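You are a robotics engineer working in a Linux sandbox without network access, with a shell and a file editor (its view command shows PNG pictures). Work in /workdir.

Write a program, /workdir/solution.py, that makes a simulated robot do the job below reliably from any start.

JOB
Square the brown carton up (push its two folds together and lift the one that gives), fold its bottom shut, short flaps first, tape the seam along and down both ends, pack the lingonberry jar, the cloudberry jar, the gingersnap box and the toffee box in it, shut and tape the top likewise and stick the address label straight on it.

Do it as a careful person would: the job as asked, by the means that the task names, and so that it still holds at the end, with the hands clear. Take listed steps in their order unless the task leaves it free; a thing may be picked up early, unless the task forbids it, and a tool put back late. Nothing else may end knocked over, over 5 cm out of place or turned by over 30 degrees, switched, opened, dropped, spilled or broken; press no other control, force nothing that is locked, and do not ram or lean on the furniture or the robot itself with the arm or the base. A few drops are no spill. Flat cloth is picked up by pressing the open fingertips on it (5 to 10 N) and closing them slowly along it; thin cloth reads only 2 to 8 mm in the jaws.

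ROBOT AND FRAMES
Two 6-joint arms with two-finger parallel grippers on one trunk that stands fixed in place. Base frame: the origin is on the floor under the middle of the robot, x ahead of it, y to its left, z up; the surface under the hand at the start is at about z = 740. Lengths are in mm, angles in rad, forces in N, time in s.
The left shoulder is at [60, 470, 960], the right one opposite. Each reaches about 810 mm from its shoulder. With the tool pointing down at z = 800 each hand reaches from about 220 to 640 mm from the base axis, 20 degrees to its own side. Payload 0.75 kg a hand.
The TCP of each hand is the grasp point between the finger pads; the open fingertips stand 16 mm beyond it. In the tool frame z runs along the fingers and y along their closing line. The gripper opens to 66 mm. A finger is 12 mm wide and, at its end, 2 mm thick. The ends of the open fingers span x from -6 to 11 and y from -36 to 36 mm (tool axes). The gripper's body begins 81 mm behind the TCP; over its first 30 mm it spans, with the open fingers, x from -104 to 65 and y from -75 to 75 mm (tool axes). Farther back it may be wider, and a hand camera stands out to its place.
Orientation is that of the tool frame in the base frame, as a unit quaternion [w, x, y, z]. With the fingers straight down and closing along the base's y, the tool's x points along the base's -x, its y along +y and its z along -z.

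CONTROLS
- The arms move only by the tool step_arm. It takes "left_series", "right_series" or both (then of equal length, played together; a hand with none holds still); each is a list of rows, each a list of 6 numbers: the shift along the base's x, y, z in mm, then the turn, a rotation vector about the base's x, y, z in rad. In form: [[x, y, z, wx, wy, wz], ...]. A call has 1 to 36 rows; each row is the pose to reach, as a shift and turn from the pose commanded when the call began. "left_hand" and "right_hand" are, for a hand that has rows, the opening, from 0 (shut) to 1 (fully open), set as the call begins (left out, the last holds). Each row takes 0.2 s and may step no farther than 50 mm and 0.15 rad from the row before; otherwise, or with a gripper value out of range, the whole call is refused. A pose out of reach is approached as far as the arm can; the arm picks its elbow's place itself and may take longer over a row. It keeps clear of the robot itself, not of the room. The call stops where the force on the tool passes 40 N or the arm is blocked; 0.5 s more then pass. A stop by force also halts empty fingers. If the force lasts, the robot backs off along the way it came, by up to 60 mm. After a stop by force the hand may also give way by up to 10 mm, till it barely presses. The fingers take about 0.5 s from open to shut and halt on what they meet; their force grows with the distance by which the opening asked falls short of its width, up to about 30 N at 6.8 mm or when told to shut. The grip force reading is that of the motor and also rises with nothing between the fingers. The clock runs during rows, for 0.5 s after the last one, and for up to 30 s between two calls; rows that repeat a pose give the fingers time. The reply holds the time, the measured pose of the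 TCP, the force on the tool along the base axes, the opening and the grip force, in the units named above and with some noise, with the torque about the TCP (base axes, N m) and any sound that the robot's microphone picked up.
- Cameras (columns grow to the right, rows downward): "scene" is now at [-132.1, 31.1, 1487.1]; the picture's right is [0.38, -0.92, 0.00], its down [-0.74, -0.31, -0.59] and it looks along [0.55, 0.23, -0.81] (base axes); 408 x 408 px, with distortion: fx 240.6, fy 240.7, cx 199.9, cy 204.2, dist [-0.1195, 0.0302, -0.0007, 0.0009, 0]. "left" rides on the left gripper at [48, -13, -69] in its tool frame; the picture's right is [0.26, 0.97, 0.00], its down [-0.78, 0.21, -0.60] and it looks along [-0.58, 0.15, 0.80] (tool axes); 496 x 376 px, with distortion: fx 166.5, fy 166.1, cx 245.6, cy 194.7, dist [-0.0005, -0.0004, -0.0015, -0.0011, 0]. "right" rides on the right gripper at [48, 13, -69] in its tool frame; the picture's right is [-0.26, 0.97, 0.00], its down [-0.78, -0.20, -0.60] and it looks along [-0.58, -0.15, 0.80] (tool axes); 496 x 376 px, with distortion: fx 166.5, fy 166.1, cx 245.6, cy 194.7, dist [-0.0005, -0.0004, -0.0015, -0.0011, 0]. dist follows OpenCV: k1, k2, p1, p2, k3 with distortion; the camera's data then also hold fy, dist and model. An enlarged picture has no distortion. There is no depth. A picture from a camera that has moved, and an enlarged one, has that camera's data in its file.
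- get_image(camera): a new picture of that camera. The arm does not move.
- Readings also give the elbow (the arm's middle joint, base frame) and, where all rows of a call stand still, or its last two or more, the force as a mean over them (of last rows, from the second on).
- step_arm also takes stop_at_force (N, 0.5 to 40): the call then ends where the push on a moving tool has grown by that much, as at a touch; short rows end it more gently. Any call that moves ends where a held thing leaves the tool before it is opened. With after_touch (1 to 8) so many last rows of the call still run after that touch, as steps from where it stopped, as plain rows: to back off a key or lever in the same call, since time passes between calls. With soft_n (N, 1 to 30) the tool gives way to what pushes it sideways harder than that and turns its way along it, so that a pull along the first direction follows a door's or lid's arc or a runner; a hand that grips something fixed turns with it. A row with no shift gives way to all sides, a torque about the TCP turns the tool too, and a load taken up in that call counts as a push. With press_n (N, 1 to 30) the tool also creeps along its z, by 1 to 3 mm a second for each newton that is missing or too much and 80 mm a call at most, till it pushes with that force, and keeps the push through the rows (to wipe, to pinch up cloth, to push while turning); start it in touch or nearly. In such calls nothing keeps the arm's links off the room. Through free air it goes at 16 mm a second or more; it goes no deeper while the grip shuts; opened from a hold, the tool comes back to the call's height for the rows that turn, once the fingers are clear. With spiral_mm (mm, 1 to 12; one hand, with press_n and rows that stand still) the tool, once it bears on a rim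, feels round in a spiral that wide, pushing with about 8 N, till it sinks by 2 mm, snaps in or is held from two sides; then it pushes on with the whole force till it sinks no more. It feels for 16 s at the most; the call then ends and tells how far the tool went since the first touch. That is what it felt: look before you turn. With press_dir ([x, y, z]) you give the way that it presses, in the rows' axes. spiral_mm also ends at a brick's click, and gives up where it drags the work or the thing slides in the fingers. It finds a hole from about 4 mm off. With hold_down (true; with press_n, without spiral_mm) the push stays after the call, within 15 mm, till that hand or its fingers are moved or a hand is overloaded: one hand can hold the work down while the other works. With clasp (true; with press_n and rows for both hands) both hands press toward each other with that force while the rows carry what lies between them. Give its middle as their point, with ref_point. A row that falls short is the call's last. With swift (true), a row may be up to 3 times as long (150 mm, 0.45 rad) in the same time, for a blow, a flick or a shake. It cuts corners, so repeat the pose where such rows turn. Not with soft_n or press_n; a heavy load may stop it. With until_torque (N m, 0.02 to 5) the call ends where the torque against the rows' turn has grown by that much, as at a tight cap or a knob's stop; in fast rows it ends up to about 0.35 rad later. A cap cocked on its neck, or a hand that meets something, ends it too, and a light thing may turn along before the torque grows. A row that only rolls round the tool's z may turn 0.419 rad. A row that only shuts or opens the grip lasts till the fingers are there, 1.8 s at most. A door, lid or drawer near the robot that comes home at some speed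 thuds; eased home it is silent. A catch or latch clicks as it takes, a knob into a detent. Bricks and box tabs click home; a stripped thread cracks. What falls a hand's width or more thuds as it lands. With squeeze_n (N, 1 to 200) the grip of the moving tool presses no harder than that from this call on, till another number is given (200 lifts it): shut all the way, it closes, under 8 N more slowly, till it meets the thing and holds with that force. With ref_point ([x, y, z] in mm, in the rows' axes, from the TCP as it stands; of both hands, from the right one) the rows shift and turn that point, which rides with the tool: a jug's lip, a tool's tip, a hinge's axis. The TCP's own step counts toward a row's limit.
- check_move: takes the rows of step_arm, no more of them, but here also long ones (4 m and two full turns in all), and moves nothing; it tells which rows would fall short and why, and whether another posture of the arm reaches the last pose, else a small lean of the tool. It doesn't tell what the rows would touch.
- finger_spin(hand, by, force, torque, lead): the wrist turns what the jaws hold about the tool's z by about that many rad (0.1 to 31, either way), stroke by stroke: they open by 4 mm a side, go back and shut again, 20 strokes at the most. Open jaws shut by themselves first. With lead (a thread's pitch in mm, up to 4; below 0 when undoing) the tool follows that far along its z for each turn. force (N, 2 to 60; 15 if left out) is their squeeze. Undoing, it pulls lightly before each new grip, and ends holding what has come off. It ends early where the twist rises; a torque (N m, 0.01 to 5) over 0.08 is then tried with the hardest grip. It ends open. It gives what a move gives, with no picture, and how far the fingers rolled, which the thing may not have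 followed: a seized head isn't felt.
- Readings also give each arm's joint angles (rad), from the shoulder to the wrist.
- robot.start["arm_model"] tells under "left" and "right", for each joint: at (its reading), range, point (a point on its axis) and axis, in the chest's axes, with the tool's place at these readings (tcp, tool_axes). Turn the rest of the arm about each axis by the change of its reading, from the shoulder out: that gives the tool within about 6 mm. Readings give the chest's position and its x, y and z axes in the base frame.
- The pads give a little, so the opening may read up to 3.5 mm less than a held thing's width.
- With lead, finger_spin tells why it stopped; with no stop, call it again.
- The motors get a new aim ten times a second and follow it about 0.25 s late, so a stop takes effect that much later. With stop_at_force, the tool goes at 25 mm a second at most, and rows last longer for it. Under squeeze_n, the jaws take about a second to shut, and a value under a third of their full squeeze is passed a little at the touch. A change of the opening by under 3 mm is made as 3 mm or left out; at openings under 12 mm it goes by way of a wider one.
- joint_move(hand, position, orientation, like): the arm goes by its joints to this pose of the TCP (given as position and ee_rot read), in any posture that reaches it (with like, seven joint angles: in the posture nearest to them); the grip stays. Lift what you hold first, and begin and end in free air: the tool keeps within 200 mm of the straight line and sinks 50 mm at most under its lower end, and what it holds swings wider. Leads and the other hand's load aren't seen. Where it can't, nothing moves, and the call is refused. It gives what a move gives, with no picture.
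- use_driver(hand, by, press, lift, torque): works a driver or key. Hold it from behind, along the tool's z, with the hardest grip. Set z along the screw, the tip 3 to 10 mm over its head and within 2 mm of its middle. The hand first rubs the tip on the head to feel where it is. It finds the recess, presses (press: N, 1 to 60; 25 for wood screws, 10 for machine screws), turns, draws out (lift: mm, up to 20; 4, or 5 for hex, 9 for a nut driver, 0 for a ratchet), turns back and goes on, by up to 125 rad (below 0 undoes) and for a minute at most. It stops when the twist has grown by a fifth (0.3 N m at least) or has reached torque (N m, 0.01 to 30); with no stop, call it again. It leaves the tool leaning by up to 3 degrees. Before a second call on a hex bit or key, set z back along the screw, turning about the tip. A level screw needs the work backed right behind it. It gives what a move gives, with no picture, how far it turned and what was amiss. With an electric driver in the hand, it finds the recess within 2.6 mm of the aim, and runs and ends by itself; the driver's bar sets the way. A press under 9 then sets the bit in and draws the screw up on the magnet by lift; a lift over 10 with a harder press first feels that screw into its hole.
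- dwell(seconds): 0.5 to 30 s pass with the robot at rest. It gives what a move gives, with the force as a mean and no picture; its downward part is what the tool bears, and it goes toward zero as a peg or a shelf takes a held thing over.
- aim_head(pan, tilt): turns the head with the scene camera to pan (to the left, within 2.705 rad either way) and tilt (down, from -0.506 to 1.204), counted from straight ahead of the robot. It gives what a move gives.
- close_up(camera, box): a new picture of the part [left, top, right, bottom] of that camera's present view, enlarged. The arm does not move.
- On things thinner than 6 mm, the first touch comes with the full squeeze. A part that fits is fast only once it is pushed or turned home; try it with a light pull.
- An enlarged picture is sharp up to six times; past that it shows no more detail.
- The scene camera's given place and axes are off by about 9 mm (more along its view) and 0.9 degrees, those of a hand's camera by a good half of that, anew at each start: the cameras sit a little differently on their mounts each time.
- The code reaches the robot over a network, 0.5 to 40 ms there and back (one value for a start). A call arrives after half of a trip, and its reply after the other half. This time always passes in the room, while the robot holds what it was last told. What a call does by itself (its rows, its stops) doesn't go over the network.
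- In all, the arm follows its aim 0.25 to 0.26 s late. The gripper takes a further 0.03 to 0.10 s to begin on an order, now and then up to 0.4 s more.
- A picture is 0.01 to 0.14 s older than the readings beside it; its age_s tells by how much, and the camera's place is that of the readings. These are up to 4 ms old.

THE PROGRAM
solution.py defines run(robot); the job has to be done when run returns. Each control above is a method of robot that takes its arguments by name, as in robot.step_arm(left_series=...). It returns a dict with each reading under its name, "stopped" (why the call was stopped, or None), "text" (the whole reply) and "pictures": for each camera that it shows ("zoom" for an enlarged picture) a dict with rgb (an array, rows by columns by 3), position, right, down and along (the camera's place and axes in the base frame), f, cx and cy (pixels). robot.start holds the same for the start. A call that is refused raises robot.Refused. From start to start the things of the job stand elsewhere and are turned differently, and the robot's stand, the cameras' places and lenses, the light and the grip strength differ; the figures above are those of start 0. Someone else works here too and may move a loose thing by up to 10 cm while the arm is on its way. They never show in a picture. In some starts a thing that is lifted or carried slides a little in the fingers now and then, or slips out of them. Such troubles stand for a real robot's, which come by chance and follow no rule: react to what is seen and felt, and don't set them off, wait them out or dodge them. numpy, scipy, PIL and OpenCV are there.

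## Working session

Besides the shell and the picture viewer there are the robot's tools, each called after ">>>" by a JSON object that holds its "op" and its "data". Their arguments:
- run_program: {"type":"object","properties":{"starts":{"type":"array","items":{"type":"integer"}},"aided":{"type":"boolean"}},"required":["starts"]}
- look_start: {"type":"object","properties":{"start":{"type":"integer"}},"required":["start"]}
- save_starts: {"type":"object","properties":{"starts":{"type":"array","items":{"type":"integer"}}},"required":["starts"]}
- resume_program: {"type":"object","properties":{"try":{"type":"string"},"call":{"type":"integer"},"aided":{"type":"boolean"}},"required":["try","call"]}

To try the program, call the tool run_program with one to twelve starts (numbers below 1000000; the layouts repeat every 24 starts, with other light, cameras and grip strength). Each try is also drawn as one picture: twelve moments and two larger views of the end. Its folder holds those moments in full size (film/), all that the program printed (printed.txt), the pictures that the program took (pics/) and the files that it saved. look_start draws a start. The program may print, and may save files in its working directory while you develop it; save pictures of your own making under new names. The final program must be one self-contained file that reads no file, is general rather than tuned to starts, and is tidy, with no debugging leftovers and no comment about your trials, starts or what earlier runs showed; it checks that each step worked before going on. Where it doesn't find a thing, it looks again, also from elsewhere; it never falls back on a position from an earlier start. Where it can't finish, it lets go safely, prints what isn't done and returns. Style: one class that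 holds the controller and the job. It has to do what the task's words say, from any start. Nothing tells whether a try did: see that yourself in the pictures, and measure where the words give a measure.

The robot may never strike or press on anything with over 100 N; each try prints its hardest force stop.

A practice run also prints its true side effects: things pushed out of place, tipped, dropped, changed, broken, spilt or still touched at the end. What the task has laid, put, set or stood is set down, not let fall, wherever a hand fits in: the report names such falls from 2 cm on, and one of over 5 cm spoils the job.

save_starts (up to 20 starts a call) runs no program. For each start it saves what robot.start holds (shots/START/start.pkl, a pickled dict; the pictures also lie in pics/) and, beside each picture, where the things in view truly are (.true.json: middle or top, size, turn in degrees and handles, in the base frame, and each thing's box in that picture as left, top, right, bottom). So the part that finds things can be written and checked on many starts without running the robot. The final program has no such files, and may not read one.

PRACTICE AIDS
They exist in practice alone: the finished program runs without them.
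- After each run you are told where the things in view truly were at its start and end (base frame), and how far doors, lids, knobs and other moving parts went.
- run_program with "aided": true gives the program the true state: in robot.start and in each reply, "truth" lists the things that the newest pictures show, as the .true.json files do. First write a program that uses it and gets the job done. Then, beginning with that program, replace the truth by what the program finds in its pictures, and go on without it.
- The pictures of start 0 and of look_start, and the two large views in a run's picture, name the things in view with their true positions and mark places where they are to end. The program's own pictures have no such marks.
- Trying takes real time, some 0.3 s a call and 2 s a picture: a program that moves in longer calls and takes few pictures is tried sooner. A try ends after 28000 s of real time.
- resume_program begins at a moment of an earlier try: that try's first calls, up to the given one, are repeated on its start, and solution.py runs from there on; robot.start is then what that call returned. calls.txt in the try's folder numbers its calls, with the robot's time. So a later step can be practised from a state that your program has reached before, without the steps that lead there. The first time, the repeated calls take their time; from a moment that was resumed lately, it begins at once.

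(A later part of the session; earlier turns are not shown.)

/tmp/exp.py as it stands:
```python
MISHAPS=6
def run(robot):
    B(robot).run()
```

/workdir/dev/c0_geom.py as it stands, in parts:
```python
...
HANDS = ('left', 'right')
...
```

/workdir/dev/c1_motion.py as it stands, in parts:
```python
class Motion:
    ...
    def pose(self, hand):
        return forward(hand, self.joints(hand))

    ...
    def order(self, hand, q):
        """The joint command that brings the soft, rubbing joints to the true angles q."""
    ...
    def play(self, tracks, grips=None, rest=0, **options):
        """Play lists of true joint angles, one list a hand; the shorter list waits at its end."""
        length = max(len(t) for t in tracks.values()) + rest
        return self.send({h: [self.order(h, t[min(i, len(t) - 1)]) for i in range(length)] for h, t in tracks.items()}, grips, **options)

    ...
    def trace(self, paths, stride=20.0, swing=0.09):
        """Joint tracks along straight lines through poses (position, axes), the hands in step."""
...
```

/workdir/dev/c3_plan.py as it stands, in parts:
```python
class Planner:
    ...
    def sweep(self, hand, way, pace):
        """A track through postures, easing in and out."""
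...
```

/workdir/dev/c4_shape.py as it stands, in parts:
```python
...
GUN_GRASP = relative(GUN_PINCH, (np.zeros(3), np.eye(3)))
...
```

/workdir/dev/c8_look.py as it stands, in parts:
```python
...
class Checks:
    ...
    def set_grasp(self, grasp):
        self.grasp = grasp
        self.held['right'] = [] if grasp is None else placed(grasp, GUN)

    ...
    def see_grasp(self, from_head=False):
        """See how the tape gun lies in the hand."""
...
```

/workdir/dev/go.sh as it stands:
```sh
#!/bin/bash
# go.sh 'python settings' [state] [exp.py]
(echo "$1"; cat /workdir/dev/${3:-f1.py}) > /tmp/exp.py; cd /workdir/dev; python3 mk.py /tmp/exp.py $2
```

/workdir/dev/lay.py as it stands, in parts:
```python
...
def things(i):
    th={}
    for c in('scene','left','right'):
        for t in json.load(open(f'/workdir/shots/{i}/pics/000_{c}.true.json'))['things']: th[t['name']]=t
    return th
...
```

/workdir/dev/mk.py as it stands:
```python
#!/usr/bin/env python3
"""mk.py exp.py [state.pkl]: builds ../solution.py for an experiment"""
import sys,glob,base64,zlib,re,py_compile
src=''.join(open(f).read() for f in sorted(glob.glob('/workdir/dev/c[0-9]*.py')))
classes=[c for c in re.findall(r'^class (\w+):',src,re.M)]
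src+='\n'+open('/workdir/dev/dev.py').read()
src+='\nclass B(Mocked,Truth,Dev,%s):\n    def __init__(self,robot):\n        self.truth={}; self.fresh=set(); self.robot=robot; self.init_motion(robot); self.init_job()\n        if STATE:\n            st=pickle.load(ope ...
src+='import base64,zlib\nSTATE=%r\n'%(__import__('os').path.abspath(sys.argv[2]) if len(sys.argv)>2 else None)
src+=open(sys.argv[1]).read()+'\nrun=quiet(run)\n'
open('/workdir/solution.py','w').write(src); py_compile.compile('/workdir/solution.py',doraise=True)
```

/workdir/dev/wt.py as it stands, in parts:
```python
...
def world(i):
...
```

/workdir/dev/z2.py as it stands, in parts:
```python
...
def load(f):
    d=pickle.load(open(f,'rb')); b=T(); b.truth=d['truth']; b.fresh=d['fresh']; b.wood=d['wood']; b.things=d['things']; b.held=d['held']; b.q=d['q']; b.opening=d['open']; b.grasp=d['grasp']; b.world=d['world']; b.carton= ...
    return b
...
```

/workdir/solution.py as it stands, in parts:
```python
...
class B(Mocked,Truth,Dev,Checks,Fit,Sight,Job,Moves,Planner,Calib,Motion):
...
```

```bash
cd /workdir/runs; for d in 123_* 126_*; do echo -n "${d:9}: "; grep "grasp \|snap\|tape gun has slipped\|^== .* tape" $d/log.txt | sed 's/.*snap.*/|/; s/^==.*/ ##/; s/.*turn \([-0-9]*\) err.* w \(.*\)/\1/; s/Mishap.*/LOST/' | tr '\n' ' '; echo; done; grep -n "JOINT_RANGE =" ../dev/c0_geom.py; grep -n "^GUN_GRASP\|^GUN_PINCH\|^GUN =\|^ROLLER\|^TAPING\|def swivel_of" -A1 ../dev/c*.py | cut -c1-220
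```

```text
180:  ## -1 3 3 | -7 -8 |  ## -2 5 | | 5 -14 -21 | -17 -28 
181:  ## -3 -3 -2 | -21 -21 -16  ## -3 -4 -4 | | -9 -51 -17 
182:  ## -18 -18 -18  ## -2 2 3 | 4 4  ## -5 -5 -4 | | -7 -6 
183:  ## -2 2 2 | 3 2  ## -0 -0 0 | 0 -2 
184:  ## -1 -1 -1 | 1 -0  ## 0 1 1 | -3 -11 
188:  ## -2 0 1 | -10 -10 -8  ## -1 -1 0 | -10 -10 -8 
190:  ## -1 -1 -1 | 0 -0  ## -1 -1 -0 | -6 -2 
191:  ## -4 -5 | -7 -7  ## 1 6 6 | -3 -3 -3  ## -2 -4 -4 | -22 -22 -5 
193:  ## -2 -1 -1 | -8 -10  ## -1 -1 -0 | -14 -13 
194:  ## -3 3 4 | -11 1  ## -2 -1 0 -0 | -3 
196:  ## -0 0 0 | 1 -1 
200:  ## 0 1 1 | -14 -14 -7  ## 0 1 1 -1 | -2 
202:  ## -1 -0 0 | -6 -7  ## -1 -0 -1 | -10 -10 -9 
203: | 
209:  ## -2 -2 -2 | -10 -7  ## -1 -5 -4 | | -22 47 -7 
210:  ## 1 3 3 | 3 4  ## -3 -3 -3 | -8 -8 
211:  ## -1 -1 5 6 | -1 49 -3  ## 1 3 4 | -5 51 -5 
213:  ## -0 -0 -0 | 1 -2  ## 0 -2 -2 | -4 -3 
216:  ## -0 -1 -0 | 1 -0  ## 1 6 7 | 4 4 
219:  ## -1 0 -1 | -4 -9  ## -1 0 0 | -1 -4 
221:  ## -1 -0 0 | -1 -1  ## -1 -0 0 | -1 -6 
222:  ## -1 -5 -4 | -4 LOST -1 -1  ## -1 -0 2 | -1 -4 
223:  ## -1 -0 -2 | -1 -4  ## -0 1 1 | 1 -0 
225:  ## -9 -9 7 6 | 6 6  ## -1 -0 -4 | -3 -3 -8 
19:JOINT_RANGE = np.array([[-3.054, 3.054], [-1.815, 1.221], [0.035, 3.106],
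../dev/c4_shape.py:8:ROLLER, ROLLER_RADIUS = vec(141.5, -50.5, 0), 12.0
../dev/c4_shape.py-9-FIRST, LAST = 158.0, -168.0                 # where the roller begins and ends on the carton's outline
--
../dev/c4_shape.py:14:TAPING = {'left': 1, 'right': -1}           # the sides to which the wrists are bent
../dev/c4_shape.py-15-FLAT = 12.0                                 # the lean up to which the carton counts as flat
--
../dev/c4_shape.py:24:GUN = [block((-153, -29, -18), (-14, -7, 18)), block((-14, -16, -27), (94, 33, 29)), block((16, -46, -27), (64, 63, 29)),
../dev/c4_shape.py-25-       block((-2, -34, -27), (82, 51, 29)), block((70, -45, -29), (135, -20, 29)), block((128, -63, -29), (154, -26, 29))]
../dev/c4_shape.py:26:GUN_PINCH = (vec(-38, -18, -4), tool(180))  # the hand on the handle, its camera toward the nose
../dev/c4_shape.py:27:GUN_GRASP = relative(GUN_PINCH, (np.zeros(3), np.eye(3)))
../dev/c4_shape.py-28-
--
../dev/c4_shape.py:37:def swivel_of(grasp):
../dev/c4_shape.py-38-    """How far the tape gun has turned in the jaws."""
```

```bash
cd /workdir/dev; sed -n 19,21p c0_geom.py; grep -n "grasp \|way right" ../runs/126_start211/log.txt | cut -c1-170| head -12; grep -n "grasp \|way right" ../runs/126_start209/log.txt | cut -c1-170| tail -7; grep -n "def leap" -A22 c1_motion.py; grep -n "def play" -A42 c1_motion.py
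```

```text
JOINT_RANGE = np.array([[-3.054, 3.054], [-1.815, 1.221], [0.035, 3.106],
                        [-3.054, 3.054], [-1.832, 2.199], [-3.054, 3.054]])
RIM = np.array([(x / 5, 0, z / 2) for x in range(-5, 6) for z in range(-2, 3) if abs(x) == 5 or abs(z) == 2])
19:156   grasp 0.37 turn -1 err [ 2. -9.  5.] w 22.2
20:156   grasp 0.37 turn -1 err [ 2. -9.  5.] w 22.2
21:   way right 5.8s [-29  15 126  50  90 122] [ -8  -5 103  83  87 131] [-33 -13  96  86  54 147] [-36 -21 100  37   7 145] [ -6  31 121 -49 -70  86]
36:180   grasp 0.48 turn 5 err [-5. -1.  3.] w 21.9
37:213   grasp 0.62 turn 6 err [-2. -4.  2.] w 21.9
39:226   grasp 0.33 turn -1 err [ -1. -20.  23.] w 22.7
40:226   grasp 0.37 turn 49 err [ -55.  -20. -107.] w 22.7
41:231   grasp 0.60 turn -3 err [ 3. -4. -1.] w 21.9
115:502   grasp 0.42 turn 1 err [ 2. -6.  6.] w 21.9
116:512   grasp 0.46 turn 3 err [-5. -1.  1.] w 21.9
117:542   grasp 0.64 turn 4 err [ 1. -5.  1.] w 21.9
119:554   grasp 0.34 turn -5 err [ -2. -17.  25.] w 22.6
102:506   grasp 0.61 turn -1 err [ 2. -2. -3.] w 21.8
103:516   grasp 0.58 turn -5 err [-4. -0.  0.] w 21.8
104:548   grasp 0.67 turn -4 err [-1. -5.  2.] w 21.8
107:561   grasp 0.30 turn -22 err [-11. -28.  60.] w 23.1
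108:561   grasp 0.30 turn 47 err [ -44.  -28. -128.] w 23.1
109:   way right 3.0s [  95   26   92   77  -64 -125] [45  4 71 62 61 11] [ 16  11  96  89 115  59] [-29  38 119  53 110  47] [-45  27 105  29 109 112]
110:566   grasp 0.68 turn -7 err [ 1.  0. -2.] w 21.8
123:    def leap(self, hand, goals):
124-        """Go by the joints, the only sure way through the straight wrist, to the first posture that the robot accepts;
125-        gives its number, or None if the arm doesn't get there."""
126-        for k, q in enumerate(goals):
127-            order = self.order(hand, q)
128-            position, axes = forward(hand, order)
129-            with contextlib.suppress(self.robot.Refused):
130-                went = not self.call('joint_move', hand=hand, position=position.tolist(), like=np.insert(order, 2, 0).tolist(),
131-                                     orientation=np.roll(Rotation.from_matrix(axes).as_quat(), 1).tolist())['stopped']
132-                self.sent[hand] = order
133-                break
134-        else:
135-            went = self.send({hand: list(np.linspace(self.sent[hand], order, 9)[1:])})
136-        if went and np.abs(self.joints(hand) - q).max() < 0.15:
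137-            return k
138-        return self.resync(hand)
139-
140-    def trace(self, paths, stride=20.0, swing=0.09):
141-        """Joint tracks along straight lines through poses (position, axes), the hands in step."""
142-        tracks = {}
143-        for hand, poses in subdivide({h: [self.aimed(h), *p] for h, p in paths.items()}, stride, swing).items():
144-            track, room = inverse(hand, *poses, np.sign(self.aim[hand][4]))
145-            if room[1:].min() < min(-11, room[0] - 1) or np.abs(np.diff(track, axis=0)).max() > 1.2:
118:    def play(self, tracks, grips=None, rest=0, **options):
119-        """Play lists of true joint angles, one list a hand; the shorter list waits at its end."""
120-        length = max(len(t) for t in tracks.values()) + rest
121-        return self.send({h: [self.order(h, t[min(i, len(t) - 1)]) for i in range(length)] for h, t in tracks.items()}, grips, **options)
122-
123-    def leap(self, hand, goals):
124-        """Go by the joints, the only sure way through the straight wrist, to the first posture that the robot accepts;
125-        gives its number, or None if the arm doesn't get there."""
126-        for k, q in enumerate(goals):
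127-            order = self.order(hand, q)
128-            position, axes = forward(hand, order)
129-            with contextlib.suppress(self.robot.Refused):
130-                went = not self.call('joint_move', hand=hand, position=position.tolist(), like=np.insert(order, 2, 0).tolist(),
131-                                     orientation=np.roll(Rotation.from_matrix(axes).as_quat(), 1).tolist())['stopped']
132-                self.sent[hand] = order
133-                break
134-        else:
135-            went = self.send({hand: list(np.linspace(self.sent[hand], order, 9)[1:])})
136-        if went and np.abs(self.joints(hand) - q).max() < 0.15:
137-            return k
138-        return self.resync(hand)
139-
140-    def trace(self, paths, stride=20.0, swing=0.09):
141-        """Joint tracks along straight lines through poses (position, axes), the hands in step."""
142-        tracks = {}
143-        for hand, poses in subdivide({h: [self.aimed(h), *p] for h, p in paths.items()}, stride, swing).items():
144-            track, room = inverse(hand, *poses, np.sign(self.aim[hand][4]))
145-            if room[1:].min() < min(-11, room[0] - 1) or np.abs(np.diff(track, axis=0)).max() > 1.2:
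146-                raise Failed(f'the {hand} hand cannot reach {np.round(paths[hand][-1][0])}')
147-            tracks[hand] = list(track[1:])
148-        return tracks
149-
150-    def follow(self, paths, stride=20.0, swing=0.09, grips=None, **options):
151-        """Go along straight lines through poses. The joints' friction can feign a push, so one stop is passed over."""
152-        tracks = self.trace(paths, stride, swing)
153-        if not self.play(tracks, grips, **options):
154-            done = int(np.argmin(sum(np.abs(np.array(t) - self.aim[h]).sum(axis=1) for h, t in tracks.items())))
155-            if not self.play({h: t[done:] for h, t in tracks.items()}, grips, **options):
156-                raise Failed(f'the {" or the ".join(paths)} hand is held up')
157-
158-    def grip(self, grips, rows=3, **options):
159-        return self.send({h: [self.sent[h]] * rows for h in grips}, grips, **options)
160-
```

```bash
cd /workdir/dev; cat e40.py; grep -c REFUSED ../runs/126_start222/log.txt; sed -n 193,200p ../runs/126_start222/calls.txt; ls ../runs/126_start222/at1*; sed -n 1,117p c1_motion.py
```

```text
def run(robot):
    b=B(robot)
    T=[t for t in pickle.load(open('/workdir/runs/118_start187/trace.pkl','rb')) if t['n']<=265][-1]
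    b.n=266
    b.places['gun']=b.things['gun']; del b.world['gun']; b.set_grasp(GUN_GRASP); b.opening['right']=22
    for h in HANDS: b.aim[h]=T[h]['aim']; b.slack[h]=T[h]['slack']; b.trim[h]=T[h]['trim']; b.sent[h]=b.order(h,b.aim[h])
    b.set_carton(b.with_flaps(90,LONG+SHORT))
    b.see_grasp()
    p,R=b.aimed('right'); b.follow({'right':[(p+vec(40,0,130),R)]})
    p,R=b.aimed('right'); R2=turn(np.radians(-30)*unit(np.cross(R[:,2],UP)))@R
    b.follow({'right':[(p,R2)]}); print('zz',b.pose('right')[1][2]); b.call('dwell',seconds=2); b.see_grasp(); b.follow({'right':[(p,R)]})
    b.put_gun_back()
4
193 370.1 s step_arm
194 374.4 s step_arm
195 374.5 s get_image
196 381.0 s step_arm
197 382.3 s joint_move
198 390.1 s step_arm
199 393.8 s step_arm
200 395.9 s step_arm
../runs/126_start222/at106.pkl
../runs/126_start222/at116.pkl
../runs/126_start222/at131.pkl
class Motion:
    SAG = vec(0, -3.9, -1.8, -12, -3, 0) / 1000           # rad for each N m of the arm's weight
    RUB = vec(2.4, 9.0, 8.3, 2.8, 4.1, 3.1) / 1000        # rad that a joint trails its command
    GIVE = vec(5.5, 4.2, 2.6, 11, 9, 60) / 1000           # rad for each N m of a load
    RUB_LOADED = vec(0, 1.5, 0, 0, 0, 0) / 1000           # and more for each N m

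    def init_motion(self, robot):
        self.robot = robot
        self.reading = robot.start
        self.joint_error = {h: np.zeros(6) for h in HANDS}
        self.mount_error = {c: np.zeros(6) for c in HANDS + ('scene',)}
        self.aim, self.sent, self.slack, self.trim = {}, {}, {}, {}
        self.grasp = None
        self.push = {}
        self.opening = {h: 66.0 for h in HANDS}
        self.held = {h: [] for h in HANDS}
        self.world, self.things, self.wood = {'board': []}, {}, {}
        for hand in HANDS:
            self.restart(hand)
            self.resync(hand)

    # ------------------------------------------------------------------ arms

    def call(self, name, **arguments):
        reply = getattr(self.robot, name)(**arguments)
        if 'left_position' in reply:
            self.reading = reply
        return reply

    def heard(self):
        return ' '.join(line for line in self.reading['text'].splitlines() if line.startswith('heard'))

    def read_joints(self, hand):
        return np.delete(np.array(self.reading[hand + '_joint angles'], float), 2)

    def joints(self, hand):
        return self.read_joints(hand) + self.joint_error[hand]

    def pose(self, hand):
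        return forward(hand, self.joints(hand))

    def aimed(self, hand):
        return forward(hand, self.aim[hand])

    def width(self, hand):
        return self.reading[hand + '_gripper_width']

    def restart(self, hand):
        """Take the arm's present pose as the commanded one."""
        self.aim[hand] = self.joints(hand)
        self.sent[hand] = self.read_joints(hand)
        self.slack[hand] = np.zeros(6)
        self.trim[hand] = np.zeros(6)

    def resync(self, hand):
        """In free air: reckon the commanded pose anew from the reading."""
        self.aim[hand] = self.joints(hand)
        self.trim[hand] = np.zeros(6)
        self.sent[hand] = self.order(hand, self.aim[hand])

    def order(self, hand, q):
        """The joint command that brings the soft, rubbing joints to the true angles q."""
        self.slack[hand] = np.clip(self.slack[hand] + (q - self.aim[hand]) / 0.002, -1, 1)
        self.trim[hand] = self.trim[hand] * np.exp(-np.abs(q - self.aim[hand]) / 0.08)
        self.aim[hand] = q
        weight = arm_weight(hand, q)
        order = q - self.joint_error[hand] + self.SAG * weight + self.trim[hand]
        if hand == 'right' and self.grasp is not None:
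            order = order + self.GIVE * joint_torques(*joint_axes(hand, q), within(forward(hand, q), self.grasp)[0], 4.0 * UP)
        if hand in self.push:
            order = order + self.GIVE * joint_torques(*joint_axes(hand, q), *within(forward(hand, q), self.push[hand]))
        return order + self.slack[hand] * (self.RUB + self.RUB_LOADED * np.abs(weight))

    def send(self, orders, grips=None, **options):
        """Play lists of joint commands; says whether the arms went through without a stop."""
        hands = list(orders)
        self.opening.update(grips or {})
        last = {h: self.sent[h] for h in hands}
        rows = []
        for step in zip(*orders.values()):
            step = dict(zip(hands, step))
            parts = max(self.row_count(h, last[h], step[h]) for h in hands)
            rows += [{h: last[h] + (step[h] - last[h]) * (k + 1) / parts for h in hands} for k in range(parts)]
            last = step
        while rows:
            series = {h: [] for h in hands}
            begin = {h: forward(h, self.sent[h]) for h in hands}
            count = 0
            for row in rows[:36]:
                poses = {h: forward(h, row[h]) for h in hands}
                turns = {h: turn_of(poses[h][1] @ begin[h][1].T) for h in hands}
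                if max(np.linalg.norm(t) for t in turns.values()) > 2.8:
                    break
                for h in hands:
                    series[h].append([float(v) for v in (*(poses[h][0] - begin[h][0]), *turns[h])])
                count += 1
            arguments = {h + '_series': series[h] for h in hands}
            arguments.update({h + '_hand': float(np.clip(w / 66.0, 0, 1)) for h, w in (grips or {}).items()})
            if self.call('step_arm', **arguments, **options)['stopped']:
                for h in hands:
                    self.restart(h)
                return False
            self.sent.update(rows[count - 1])
            rows = rows[count:]
            if any(f'{h} hand out of reach' in self.reading['text'] and np.abs(self.sent[h] - self.read_joints(h)).max() > 0.1 for h in hands):
                for h in hands:
                    self.resync(h)
                return False
        return True

    @staticmethod
    def row_count(hand, q0, q1):
        p, r = forward(hand, np.linspace(q0, q1, 7))
        turns = turn_of(r[1:] @ np.swapaxes(r[:-1], 1, 2))
        return max(1, math.ceil(6 * max(np.linalg.norm(np.diff(p, axis=0), axis=1).max() / 46,
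                                        np.linalg.norm(turns, axis=1).max() / 0.138)))
```

```bash
cd /workdir/dev; cat > e42.py <<'E'
def run(robot):
    b=B(robot)
    T=[t for t in pickle.load(open('/workdir/runs/126_start222/trace.pkl','rb')) if t['n']<=198][-1]
    b.n=198
    b.places['gun']=b.things['gun']; del b.world['gun']; b.set_grasp(GUN_GRASP); b.opening['right']=22
    for h in HANDS: b.aim[h]=T[h]['aim']; b.slack[h]=T[h]['slack']; b.trim[h]=T[h]['trim']; b.sent[h]=b.order(h,b.aim[h])
    b.see_grasp()
    track=b.sweep('right',[np.radians([-11,17,82,76,117,107]),np.radians([-37,33,93,45,104,127])],0.6)
    for k in range(0,len(track),3):
        b.play({'right':track[k:k+3]}); R=b.pose('right')[1]; print('zz %.2f xz %.2f'%(R[2,2],R[2,0]),b.reading['right_gripper_force']); b.see_grasp()
E
./go.sh 'MISHAPS=4' ../runs/126_start222/at131.pkl e42.py
```

```text
(no output)
```

>>> {"op": "resume_program", "data": {"try": "126_start222", "call": 198, "aided": true}}

```text
start 222: the program ran to its end; ended at 405 s after 23 calls; force stops 0; side effects: parcel gun is still touched; picture: runs/127_start222/film.png
truly, at the start (base frame, mm): brown carton middle [388.0, -152.0, 742.0], turned -80.0 degrees; lingonberry jar middle [379.0, 193.0, 781.0], turned -87.0 degrees; brown carton inside top [344.0, -160.0, 813.0], turned -80.0 degrees; cloudberry jar middle [385.0, 83.0, 781.0], turned -87.0 degrees; gingersnap box middle [292.0, 188.0, 768.0], turned -87.0 degrees; toffee box middle [298.0, 78.0, 765.0], turned -87.0 degrees; address label middle [517.0, 141.0, 815.0], turned -111.0 degrees; brown carton left wall middle [383.0, -123.0, 748.0], turned to 2.0 degrees (shut 90.0, open 0.0); brown carton left bottom flap middle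 [302.0, -137.0, 748.0], turned to 0.0 degrees (shut 90.0, open 0.0); brown carton front bottom flap middle [303.0, -168.0, 742.0], turned to 0.0 degrees (shut 90.0, open 0.0); brown carton left top flap middle [464.0, -108.0, 748.0], turned to 0.0 degrees (shut 90.0, open 0.0); brown carton back wall middle [413.0, -290.0, 751.0], turned to 178.0 degrees (shut 90.0, open 0.0); brown carton front top flap middle [473.0, -137.0, 742.0], turned to 0.0 degrees (shut 90.0, open 0.0); brown carton back bottom flap middle [328.0, -305.0, 751.0], turned to 0.0 degrees (shut 90.0, open 0.0); brown carton back top flap middle [498.0, -274.0, 751.0], turned to 0.0 degrees (shut 90.0, open 0.0); preserve board middle [340.0, 136.0, 744.0], turned -87.0 degrees
truly, at the end (base frame, mm): brown carton middle [313.0, -181.0, 861.0], turned -51.0 degrees; lingonberry jar middle [379.0, 193.0, 781.0], turned -87.0 degrees; brown carton inside top [369.0, -136.0, 906.0], turned -51.0 degrees; cloudberry jar middle [385.0, 83.0, 781.0], turned -87.0 degrees; gingersnap box middle [292.0, 188.0, 768.0], turned -87.0 degrees; toffee box middle [298.0, 78.0, 765.0], turned -87.0 degrees; address label middle [517.0, 141.0, 815.0], turned -111.0 degrees; blue tape gun middle [464.0, -548.0, 918.0], turned 8.0 degrees; yellow t-shirt middle [657.0, -769.0, 781.0], its own corners (two of the hem, then the upper outer ends) [[661.0, -833.0, 745.0], [661.0, -780.0, 745.0], [761.0, -748.0, 745.0], [582.0, -826.0, 745.0]], the middle of its top edge [669.0, -703.0, 746.0], 18% lying open; washing tub middle [670.0, -777.0, 775.0], turned 0.0 degrees; brown carton front bottom flap middle [341.0, -159.0, 912.0], turned to 90.3 degrees (shut 90.0, open 0.0); brown carton front top flap middle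 [313.0, -181.0, 775.0], turned to 0.6 degrees (shut 90.0, open 0.0); brown carton back bottom flap middle [401.0, -118.0, 912.0], turned to 90.4 degrees (shut 90.0, open 0.0)
truly, parts that move: brown carton left wall turns from 90 (shut) to 0 (open) degrees: 2 at the start, 2 to 135.1 on the way, 87.3 at the end; brown carton left bottom flap turns from 90 (shut) to 0 (open) degrees: 0 at the start, 0 to 157.7 on the way, 92.4 at the end; brown carton front bottom flap turns from 90 (shut) to 0 (open) degrees: 0 at the start, -1.5 to 90.4 on the way, 90.3 at the end; brown carton left top flap turns from 90 (shut) to 0 (open) degrees: 0 at the start, 0 to 0 on the way, 0 at the end; brown carton back wall turns from 90 (shut) to 0 (open) degrees: 178 at the start, 45 to 178 on the way, 92.7 at the end; brown carton front top flap turns from 90 (shut) to 0 (open) degrees: 0 at the start, -0.6 to 2 on the way, 0.6 at the end; brown carton back bottom flap turns from 90 (shut) to 0 (open) degrees: 0 at the start, -1.5 to 90.4 on the way, 90.4 at the end; brown carton back top flap turns from 90 (shut) to 0 (open) degrees: 0 at the start, 0 to 3.2 on the way, 0.9 at the end
END
```

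```bash
cd /workdir/dev; cut -c1-120 ../runs/127_start222/log.txt; grep -i "slid\|slip" ../runs/126_start222/printed.txt ../runs/126_start221/printed.txt | head; ls ../runs/126_start222/ | grep -v "^[sd][0-9]\|^at"
```

```text
199   grasp 0.67 turn -5 err [ 0. -4. -5.] w 21.8
zz -0.12 xz 0.99 32.9
201   grasp 0.67 turn -5 err [ 1. -3. -6.] w 21.8
  >> 202 right hand out of reach, approached as far as the arm can: row 2 (row 2: the arm is stretched; short by 22.0 mm
zz -0.13 xz 0.99 32.7
203   grasp 0.67 turn -5 err [ 10. -11.  -1.] w 21.8
zz -0.25 xz 0.55 33.4
205   grasp 0.69 turn -5 err [ 0. -2. -3.] w 21.8
zz -0.19 xz 0.70 33.4
207   grasp 0.62 turn -5 err [ 0. -3. -5.] w 21.8
zz -0.13 xz 0.82 33.6
209   grasp 0.62 turn -5 err [ 0. -4. -4.] w 21.8
zz -0.19 xz 0.70 32.8
211   grasp 0.64 turn -6 err [-2. -4. -1.] w 21.8
zz -0.25 xz 0.56 33.3
213   grasp 0.64 turn -6 err [-1. -3. -3.] w 21.8
zz -0.31 xz 0.39 33.5
215   grasp 0.62 turn -6 err [ 1. -3. -4.] w 21.8
zz -0.37 xz 0.20 32.8
217   grasp 0.60 turn -6 err [ 0. -2. -4.] w 21.8
zz -0.41 xz 0.02 33.4
219   grasp 0.64 turn -7 err [-1. -3.  3.] w 21.8
zz -0.42 xz 0.00 33.1
221   grasp 0.58 turn -6 err [-0. -2. -2.] w 21.8
END
calls.txt
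film
film.png
log.txt
pics
printed.txt
solution.py
trace.pkl
```

```bash
cd /workdir/dev; cat > e42.py <<'E'
def run(robot):
    b=B(robot)
    TT=pickle.load(open('/workdir/runs/126_start222/trace.pkl','rb')); T=[t for t in TT if t['n']<=198][-1]
    b.n=198
    b.places['gun']=b.things['gun']; del b.world['gun']; b.set_grasp(GUN_GRASP); b.opening['right']=22
    for h in HANDS: b.aim[h]=T[h]['q']; b.slack[h]=T[h]['slack']; b.trim[h]=T[h]['trim']; b.sent[h]=b.order(h,b.aim[h])
    q0=b.aim['right'].copy(); print(np.degrees(T['right']['aim']),np.degrees(q0))
    way=[np.radians([-11,17,82,76,117,107]),np.radians([-37,33,93,45,104,127])]
    for pace in (0.6,0.6,0.8,1.0):
        b.play({'right':b.sweep('right',way,pace)}); b.see_grasp()
        b.play({'right':b.sweep('right',[way[0],q0],pace)}); b.see_grasp()
E
./go.sh 'MISHAPS=4' ../runs/126_start222/at131.pkl e42.py
```

```text
(no output)
```

>>> {"op": "resume_program", "data": {"try": "126_start222", "call": 198, "aided": true}}

```text
start 222: the program ran to its end; ended at 423 s after 16 calls; force stops 0; side effects: parcel gun is still touched; picture: runs/128_start222/film.png
truly, at the start (base frame, mm): brown carton middle [388.0, -152.0, 742.0], turned -80.0 degrees; lingonberry jar middle [379.0, 193.0, 781.0], turned -87.0 degrees; brown carton inside top [344.0, -160.0, 813.0], turned -80.0 degrees; cloudberry jar middle [385.0, 83.0, 781.0], turned -87.0 degrees; gingersnap box middle [292.0, 188.0, 768.0], turned -87.0 degrees; toffee box middle [298.0, 78.0, 765.0], turned -87.0 degrees; address label middle [517.0, 141.0, 815.0], turned -111.0 degrees; brown carton left wall middle [383.0, -123.0, 748.0], turned to 2.0 degrees (shut 90.0, open 0.0); brown carton left bottom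 flap middle [302.0, -137.0, 748.0], turned to 0.0 degrees (shut 90.0, open 0.0); brown carton front bottom flap middle [303.0, -168.0, 742.0], turned to 0.0 degrees (shut 90.0, open 0.0); brown carton left top flap middle [464.0, -108.0, 748.0], turned to 0.0 degrees (shut 90.0, open 0.0); brown carton back wall middle [413.0, -290.0, 751.0], turned to 178.0 degrees (shut 90.0, open 0.0); brown carton front top flap middle [473.0, -137.0, 742.0], turned to 0.0 degrees (shut 90.0, open 0.0); brown carton back bottom flap middle [328.0, -305.0, 751.0], turned to 0.0 degrees (shut 90.0, open 0.0); brown carton back top flap middle [498.0, -274.0, 751.0], turned to 0.0 degrees (shut 90.0, open 0.0); preserve board middle [340.0, 136.0, 744.0], turned -87.0 degrees
truly, at the end (base frame, mm): brown carton middle [313.0, -181.0, 861.0], turned -51.0 degrees; lingonberry jar middle [379.0, 193.0, 781.0], turned -87.0 degrees; brown carton inside top [369.0, -136.0, 906.0], turned -51.0 degrees; cloudberry jar middle [385.0, 83.0, 781.0], turned -87.0 degrees; gingersnap box middle [292.0, 188.0, 768.0], turned -87.0 degrees; toffee box middle [298.0, 78.0, 765.0], turned -87.0 degrees; address label middle [517.0, 141.0, 815.0], turned -111.0 degrees; blue tape gun middle [438.0, -300.0, 1227.0], turned 60.0 degrees; brown carton right bottom flap middle [413.0, -189.0, 908.0], turned to 90.6 degrees (shut 90.0, open 0.0); brown carton front bottom flap middle [341.0, -159.0, 912.0], turned to 90.3 degrees (shut 90.0, open 0.0); brown carton back bottom flap middle [401.0, -118.0, 912.0], turned to 90.4 degrees (shut 90.0, open 0.0); brown carton right wall middle [435.0, -217.0, 861.0], turned to 87.3 degrees (shut 90.0, open 0.0); brown carton left bottom flap middle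 [328.0, -88.0, 907.0], turned to 92.4 degrees (shut 90.0, open 0.0); brown carton right top flap middle [435.0, -218.0, 779.0], turned to 0.0 degrees (shut 90.0, open 0.0); brown carton left wall middle [307.0, -59.0, 861.0], turned to 87.3 degrees (shut 90.0, open 0.0)
truly, parts that move: brown carton left wall turns from 90 (shut) to 0 (open) degrees: 2 at the start, 2 to 87.3 on the way, 87.3 at the end; brown carton left bottom flap turns from 90 (shut) to 0 (open) degrees: 0 at the start, 0 to 92.4 on the way, 92.4 at the end; brown carton front bottom flap turns from 90 (shut) to 0 (open) degrees: 0 at the start, 0 to 90.3 on the way, 90.3 at the end; brown carton left top flap turns from 90 (shut) to 0 (open) degrees: 0 at the start, 0 to 0 on the way, 0 at the end; brown carton back wall turns from 90 (shut) to 0 (open) degrees: 178 at the start, 178 to 178 on the way, 178 at the end; brown carton front top flap turns from 90 (shut) to 0 (open) degrees: 0 at the start, 0 to 0.6 on the way, 0.6 at the end; brown carton back bottom flap turns from 90 (shut) to 0 (open) degrees: 0 at the start, 0 to 90.4 on the way, 90.4 at the end; brown carton back top flap turns from 90 (shut) to 0 (open) degrees: 0 at the start, 0 to 0 on the way, 0 at the end
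END
```

```bash
cd /workdir/dev; cut -c1-160 ../runs/128_start222/log.txt
```

```text
[-36.9  32.7  93.5  45.2 104.3 126.9] [ -2.8  20.5  76.3  84.1 110.1  96.3]
200   grasp 0.64 turn -7 err [ 1. -2. -3.] w 21.8
202   grasp 0.67 turn -6 err [ 0. -4. -5.] w 21.8
204   grasp 0.66 turn -7 err [ 1. -1. -5.] w 21.8
206   grasp 0.67 turn -6 err [ 0. -4. -3.] w 21.8
208   grasp 0.67 turn -7 err [ 1. -5. -3.] w 21.8
210   grasp 0.69 turn -7 err [ 1. -5. -5.] w 21.8
212   grasp 0.66 turn -7 err [ 1. -1. -3.] w 21.8
214   grasp 0.69 turn -7 err [-2. -3. -3.] w 21.8
END
```

```bash
cd /workdir/runs; ls -d *_start165 *_start197; for d in *_start165 *_start197; do echo $d; grep -n -A12 "tape gun has slipped" $d/log.txt 2>/dev/null | cut -c1-110 | head -14; ls $d/at*.pkl 2>/dev/null | tr '\n' ' ' | sed 's/[0-9]*_start[0-9]*.//g'; done; cd ../dev; grep -n "^def tool" -A5 c0_geom.py; grep -n "^def subdivide" -A12 c0_geom.py;  grep -n "^def inverse" -A8 c0_geom.py; sed -n 1,40p c4_shape.py
```

```text
117_start165
121_start197
124_start197
117_start165
46:Mishap: the tape gun has slipped out.
47-321 644s carton 450 0.60 [ 368. -110.] -50 lean 87 [90. 90. 90. 90.] | err [0. 1.] 0 tilt 90 lean 87 [90. 9
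48-322    see15 gun 0.04 [ 471. -530.]
49-324    see150 gun 0.10 [ 633. -614.]
50-326    see600 gun 0.28 [ 566. -220.]
51-328    see220 gun 0.16 [ 942. -795.] [ 342. -589.    2.] -57 tilt 176
52-330    see220 gun 0.21 [ 876. -863.]
53-332    see220 gun 0.21 [ 670. -314.] [  70. -108.    2.] 28 tilt 176
54-334    see220 gun 0.29 [ 570. -213.]
55-337    see220 gun 0.26 [ 632. -174.]
56-339    see220 gun 0.16 [909. 131.]
57-341    see220 gun 0.20 [869. 598.]
58-343    see15 label 0.83 [589.  37.] [1. 1. 0.] 1 tilt 0
at042.pkl at056.pkl at095.pkl at104.pkl at118.pkl at130.pkl at140.pkl at155.pkl at243.pkl at351.pkl at380.pkl at389.pkl at403.pkl at411.pkl at428.pkl at448.pkl at493.pkl at510.pkl at528.pkl at545.pkl at565.pkl at582.pkl at602.pkl at612.pkl at626.pkl at678.pkl at730.pkl 121_start197
124_start197
at042.pkl at083.pkl at124.pkl at134.pkl at146.pkl at156.pkl at171.pkl at255.pkl 90:def tool(heading, dip=90.0, roll=0.0):
91-    """Tool axes for fingers that point along a heading, `dip` degrees below level.
92-    At roll 0 the jaws close sideways and the hand's camera is underneath."""
93-    return rz(heading) @ ry(dip - 90) @ DOWN @ rz(roll)
94-
95-
165:def subdivide(paths, stride, swing):
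166-    """Poses along straight lines through each hand's poses, the hands in step: positions and axes."""
167-    length = max(len(p) for p in paths.values())
168-    lines = {}
169-    for hand, path in paths.items():
170-        path = list(path) + [path[-1]] * (length + (length == 1) - len(path))
171-        p, r = np.array([x[0] for x in path]), np.array([x[1] for x in path])
172-        lines[hand] = p, r, np.diff(p, axis=0), turn_of(r[1:] @ np.swapaxes(r[:-1], 1, 2))
173-    counts = np.max([np.maximum(np.linalg.norm(d, axis=1) / stride, np.linalg.norm(w, axis=1) / swing)
174-                     for _, _, d, w in lines.values()], axis=0)
175-    counts = np.maximum(1, np.ceil(counts - 1e-6)).astype(int)
176-    leg = np.r_[0, np.repeat(np.arange(len(counts)), counts)]
177-    part = np.concatenate([[0]] + [np.arange(1, n + 1) / n for n in counts])[:, None]
147:def inverse(hand, position, axes, bend):
148-    """Joint angles for tool poses, with the wrist bent to the side `bend`, and how far (in mm) they are from a limit."""
149-    w = position - 200 * axes[..., 2] - shoulder_of(hand)
150-    upper, crank, length = math.hypot(60, 300), math.atan2(60, 300), np.linalg.norm(w, axis=-1)
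151-    span = np.clip(length, 50, upper + 299.9)
152-    yaw = np.arctan2(w[..., 1], w[..., 0])
153-    q2 = (np.arctan2(np.hypot(w[..., 0], w[..., 1]), w[..., 2]) - crank
154-          - np.arccos((upper**2 + span**2 - 9e4) / (2 * upper * span)))
155-    q3 = math.pi + crank - np.arccos((upper**2 + 9e4 - span**2) / (600 * upper))

CARD = 3.5
SIZES = dict(zip(ITEMS, (vec(85, 50, 40), vec(70, 45, 35), vec(52, 52, 66), vec(52, 52, 66))))
SIDES = ('near', 'right', 'far', 'left')
LONG, SHORT = (0, 2), (1, 3)                # the flaps by their sides
END = 103.5                                 # from the carton's middle to the outside of an end wall
BOTTOM_UP, UPRIGHT = 175.0, 105.5           # height of the shut end above the table
ROLLER, ROLLER_RADIUS = vec(141.5, -50.5, 0), 12.0
FIRST, LAST = 158.0, -168.0                 # where the roller begins and ends on the carton's outline
SPLAYED = vec(-58, 0, -58, 0)                # where the flaps rest while the carton is packed
ASTRIDE = 58.0                              # the opening of the hand that folds the bottom's first long flap
CLASPING = {'left': 0, 'right': 40}          # the openings of the hands that clasp the carton
HOLDING = 40.0                              # the opening of the hand that holds the taped flaps down, clear of the creases
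TAPING = {'left': 1, 'right': -1}           # the sides to which the wrists are bent
FLAT = 12.0                                 # the lean up to which the carton counts as flat
DIPS = (75, 60, 48, 88)                     # at which the left hand may take an item
ROLLS = (0, 9, -9, 18, -18, 25, -25)        # how far it may be rolled to reach a box; it can lift one at the first three
GAPE = 12.0                                 # how much wider than an item the hand opens
HANDLE = 22.0                               # the width of the tape gun's handle
LABEL = vec(76, 114)
LABEL_PLACE = -26.0                         # how far from the seam its middle goes
LABEL_PINCH = 14.0                          # how far the fingertips reach onto it
GUN_HEIGHT = 29.0                           # of its middle plane when it lies on its side
GUN = [block((-153, -29, -18), (-14, -7, 18)), block((-14, -16, -27), (94, 33, 29)), block((16, -46, -27), (64, 63, 29)),
       block((-2, -34, -27), (82, 51, 29)), block((70, -45, -29), (135, -20, 29)), block((128, -63, -29), (154, -26, 29))]
GUN_PINCH = (vec(-38, -18, -4), tool(180))  # the hand on the handle, its camera toward the nose
GUN_GRASP = relative(GUN_PINCH, (np.zeros(3), np.eye(3)))


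def lying_carton(x, y, yaw, lean=90.0, shut=False):
    """The carton on a long wall whose middle is at x, y; its `upper` end faces the robot."""
    floor = (vec(x, y, TABLE), rz(yaw))
    return {'floor': floor, 'frame': within(floor, (vec(70 * cos(lean), 0, CARD + 70 * sin(lean)), rx(90))), 'lean': lean,
            'upper': np.zeros(4), 'lower': np.full(4, 90.0 * shut), 'top': None}


def swivel_of(grasp):
    """How far the tape gun has turned in the jaws."""
    return math.degrees(np.linalg.norm(turn_of(grasp[1] @ GUN_GRASP[1].T)))
```

```bash
cd /workdir/dev && ls -la *.py *.sh | head -80; wc -l c*.py; cat go.sh; cat final.py
```

```text
-rw-r--r-- 1 agent agent   613 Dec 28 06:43 a_.py
-rw-r--r-- 1 agent agent 10638 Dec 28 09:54 c0_geom.py
-rw-r--r-- 1 agent agent 10945 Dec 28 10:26 c1_motion.py
-rw-r--r-- 1 agent agent  9457 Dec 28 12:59 c2_cal.py
-rw-r--r-- 1 agent agent 13894 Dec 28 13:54 c3_plan.py
-rw-r--r-- 1 agent agent 39560 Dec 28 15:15 c4_shape.py
-rw-r--r-- 1 agent agent 35597 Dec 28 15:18 c5_job.py
-rw-r--r-- 1 agent agent 14789 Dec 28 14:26 c6_see.py
-rw-r--r-- 1 agent agent  6300 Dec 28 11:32 c7_fit.py
-rw-r--r-- 1 agent agent 14752 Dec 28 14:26 c8_look.py
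-rw-r--r-- 1 agent agent  3372 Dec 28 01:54 cal.py
-rw-r--r-- 1 agent agent   710 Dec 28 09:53 cd1.py
-rw-r--r-- 1 agent agent   831 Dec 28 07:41 cl.py
-rw-r--r-- 1 agent agent   518 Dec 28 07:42 cp.py
-rw-r--r-- 1 agent agent   886 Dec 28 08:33 cs.py
-rw-r--r-- 1 agent agent 13727 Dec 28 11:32 dev.py
-rw-r--r-- 1 agent agent  1491 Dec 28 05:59 ds.py
-rwxr-xr-x 1 agent agent    72 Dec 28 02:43 e.sh
-rw-r--r-- 1 agent agent  1338 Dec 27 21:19 e1.py
-rw-r--r-- 1 agent agent  1643 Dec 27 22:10 e10.py
-rw-r--r-- 1 agent agent  1769 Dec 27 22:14 e11.py
-rw-r--r-- 1 agent agent   747 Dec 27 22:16 e12.py
-rw-r--r-- 1 agent agent  1274 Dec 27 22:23 e13.py
-rw-r--r-- 1 agent agent  1478 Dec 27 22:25 e14.py
-rw-r--r-- 1 agent agent  1322 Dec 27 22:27 e15.py
-rw-r--r-- 1 agent agent  1482 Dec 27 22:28 e16.py
-rw-r--r-- 1 agent agent  1084 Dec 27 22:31 e17.py
-rw-r--r-- 1 agent agent  1207 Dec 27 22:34 e18.py
-rw-r--r-- 1 agent agent  2596 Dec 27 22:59 e19.py
-rw-r--r-- 1 agent agent  1376 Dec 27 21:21 e2.py
-rw-r--r-- 1 agent agent  1190 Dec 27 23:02 e20.py
-rw-r--r-- 1 agent agent  1278 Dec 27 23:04 e21.py
-rw-r--r-- 1 agent agent  1555 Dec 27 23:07 e22.py
-rw-r--r-- 1 agent agent  2399 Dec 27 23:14 e23.py
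-rw-r--r-- 1 agent agent  1242 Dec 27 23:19 e24.py
-rw-r--r-- 1 agent agent   770 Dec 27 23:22 e25.py
-rw-r--r-- 1 agent agent  1934 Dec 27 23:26 e26.py
-rw-r--r-- 1 agent agent  1285 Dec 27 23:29 e27.py
-rw-r--r-- 1 agent agent  1830 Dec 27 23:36 e28.py
-rw-r--r-- 1 agent agent   978 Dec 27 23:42 e29.py
-rw-r--r-- 1 agent agent  1108 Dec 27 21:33 e3.py
-rw-r--r-- 1 agent agent  1596 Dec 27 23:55 e30.py
-rw-r--r-- 1 agent agent  1949 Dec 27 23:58 e31.py
-rw-r--r-- 1 agent agent   386 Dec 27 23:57 e32.py
-rw-r--r-- 1 agent agent   652 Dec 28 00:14 e33.py
-rw-r--r-- 1 agent agent  2859 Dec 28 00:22 e34.py
-rw-r--r-- 1 agent agent  1128 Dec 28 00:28 e35.py
-rw-r--r-- 1 agent agent   423 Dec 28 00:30 e36.py
-rw-r--r-- 1 agent agent   551 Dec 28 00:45 e37.py
-rw-r--r-- 1 agent agent   899 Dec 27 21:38 e4.py
-rw-r--r-- 1 agent agent   740 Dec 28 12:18 e40.py
-rw-r--r-- 1 agent agent   599 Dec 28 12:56 e41.py
-rw-r--r-- 1 agent agent   713 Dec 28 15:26 e42.py
-rw-r--r-- 1 agent agent  1713 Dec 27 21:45 e5.py
-rw-r--r-- 1 agent agent  1663 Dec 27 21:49 e7.py
-rw-r--r-- 1 agent agent   968 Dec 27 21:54 e8.py
-rw-r--r-- 1 agent agent  2085 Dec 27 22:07 e9.py
-rw-r--r-- 1 agent agent   323 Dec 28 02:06 ed.py
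-rw-r--r-- 1 agent agent    35 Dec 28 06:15 f1.py
-rw-r--r-- 1 agent agent   337 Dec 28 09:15 f10.py
-rw-r--r-- 1 agent agent  1415 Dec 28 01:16 f2.py
-rw-r--r-- 1 agent agent  1868 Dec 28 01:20 f3.py
-rw-r--r-- 1 agent agent  1491 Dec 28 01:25 f4.py
-rw-r--r-- 1 agent agent  1191 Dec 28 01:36 f5.py
-rw-r--r-- 1 agent agent   791 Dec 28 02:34 f6.py
-rw-r--r-- 1 agent agent  2322 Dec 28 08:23 f7.py
-rw-r--r-- 1 agent agent   739 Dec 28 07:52 f8.py
-rw-r--r-- 1 agent agent  1166 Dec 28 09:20 f9.py
-rw-r--r-- 1 agent agent  2025 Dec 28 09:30 final.py
-rw-r--r-- 1 agent agent  2993 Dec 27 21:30 fit.py
-rw-r--r-- 1 agent agent   768 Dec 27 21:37 fr.py
-rw-r--r-- 1 agent agent  1230 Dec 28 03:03 g1.py
-rw-r--r-- 1 agent agent   920 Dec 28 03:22 g2.py
-rw-r--r-- 1 agent agent  1435 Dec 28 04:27 g3.py
-rw-r--r-- 1 agent agent  1267 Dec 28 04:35 g4.py
-rwxr-xr-x 1 agent agent   158 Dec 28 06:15 go.sh
-rw-r--r-- 1 agent agent   672 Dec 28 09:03 hs.py
-rw-r--r-- 1 agent agent   450 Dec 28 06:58 im.py
-rw-r--r-- 1 agent agent  1731 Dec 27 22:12 lay.py
-rw-r--r-- 1 agent agent   289 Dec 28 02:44 ld.py
   283 c0_geom.py
   214 c1_motion.py
   150 c2_cal.py
   232 c3_plan.py
   614 c4_shape.py
   699 c5_job.py
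   241 c6_see.py
   100 c7_fit.py
   254 c8_look.py
    60 cal.py
     9 cd1.py
    13 cl.py
     7 cp.py
     8 cs.py
  2884 total
#!/bin/bash
# go.sh 'python settings' [state] [exp.py]
(echo "$1"; cat /workdir/dev/${3:-f1.py}) > /tmp/exp.py; cd /workdir/dev; python3 mk.py /tmp/exp.py $2
#!/usr/bin/env python3
"""final.py [out]: merges the mixins into the one self-contained program"""
import sys,glob,re,py_compile
HEAD='''"""Square a carton up, tape its bottom, pack it, tape its top and label it, with a two-armed robot.

The program calibrates the arms and the cameras on the table's wood, and then, over and over, looks at the carton,
takes the step that it needs next and checks what came of it. Lengths are in mm. Joint angles and rotation vectors
are in rad, all other angles in degrees. A pose or frame is a pair (position, axes), and a box is (middle, axes, half size).
"""
'''
order=['c0','c1','c3','c4','c6','c7','c2','c8','c5']
top,body=[],[]
for k in order:
    src=open(glob.glob(f'/workdir/dev/{k}_*.py')[0]).read()
    src=re.sub(r'class Failed\(Exception\):\n.*\n\n\n','',src)
    src=re.sub(r'^ +self\.note(_\w+)?\(.*\n','',src,flags=re.M)
    parts=re.split(r'^class \w+:\n',src,flags=re.M)
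    if parts[0].strip(): top.append(parts[0].strip('\n'))
    if len(parts)>1: body.append(parts[1].strip('\n'))
consts,methods=[],[]
for b in body:
    m=re.search(r'^    (def |# ---|@static)',b,re.M)
    if m.start(): consts.append(b[:m.start()].strip('\n'))
    methods.append(b[m.start():])
text='\n\n'.join(methods)
m=re.search(r'    def init_job\(self\):\n((?:        .*\n)+)\n',text)
text=text.replace(m[0],'').replace('    def init_motion(self, robot):\n','    def __init__(self, robot):\n').replace('        for hand in HANDS:\n            self.restart(hand)\n',m[1]+'        for hand in HANDS:\n            self.restart(hand)\n',1)
out=HEAD+'\n\n\n'.join(top)+'\n\n\nclass CartonPacker:\n    """The controller and the job. A step that goes wrong raises RuntimeError."""\n\n'+'\n'.join(consts)+'\n\n'+text+'\n\n\ndef run(robot):\n    CartonPacker(robot).run()\n'
out=re.sub(r'\n{4,}','\n\n\n',out.replace('Failed','RuntimeError'))
name=sys.argv[1] if len(sys.argv)>1 else '/workdir/solution.py'
open(name,'w').write(out); py_compile.compile(name,doraise=True); print(out.count('\n'),'lines')
```

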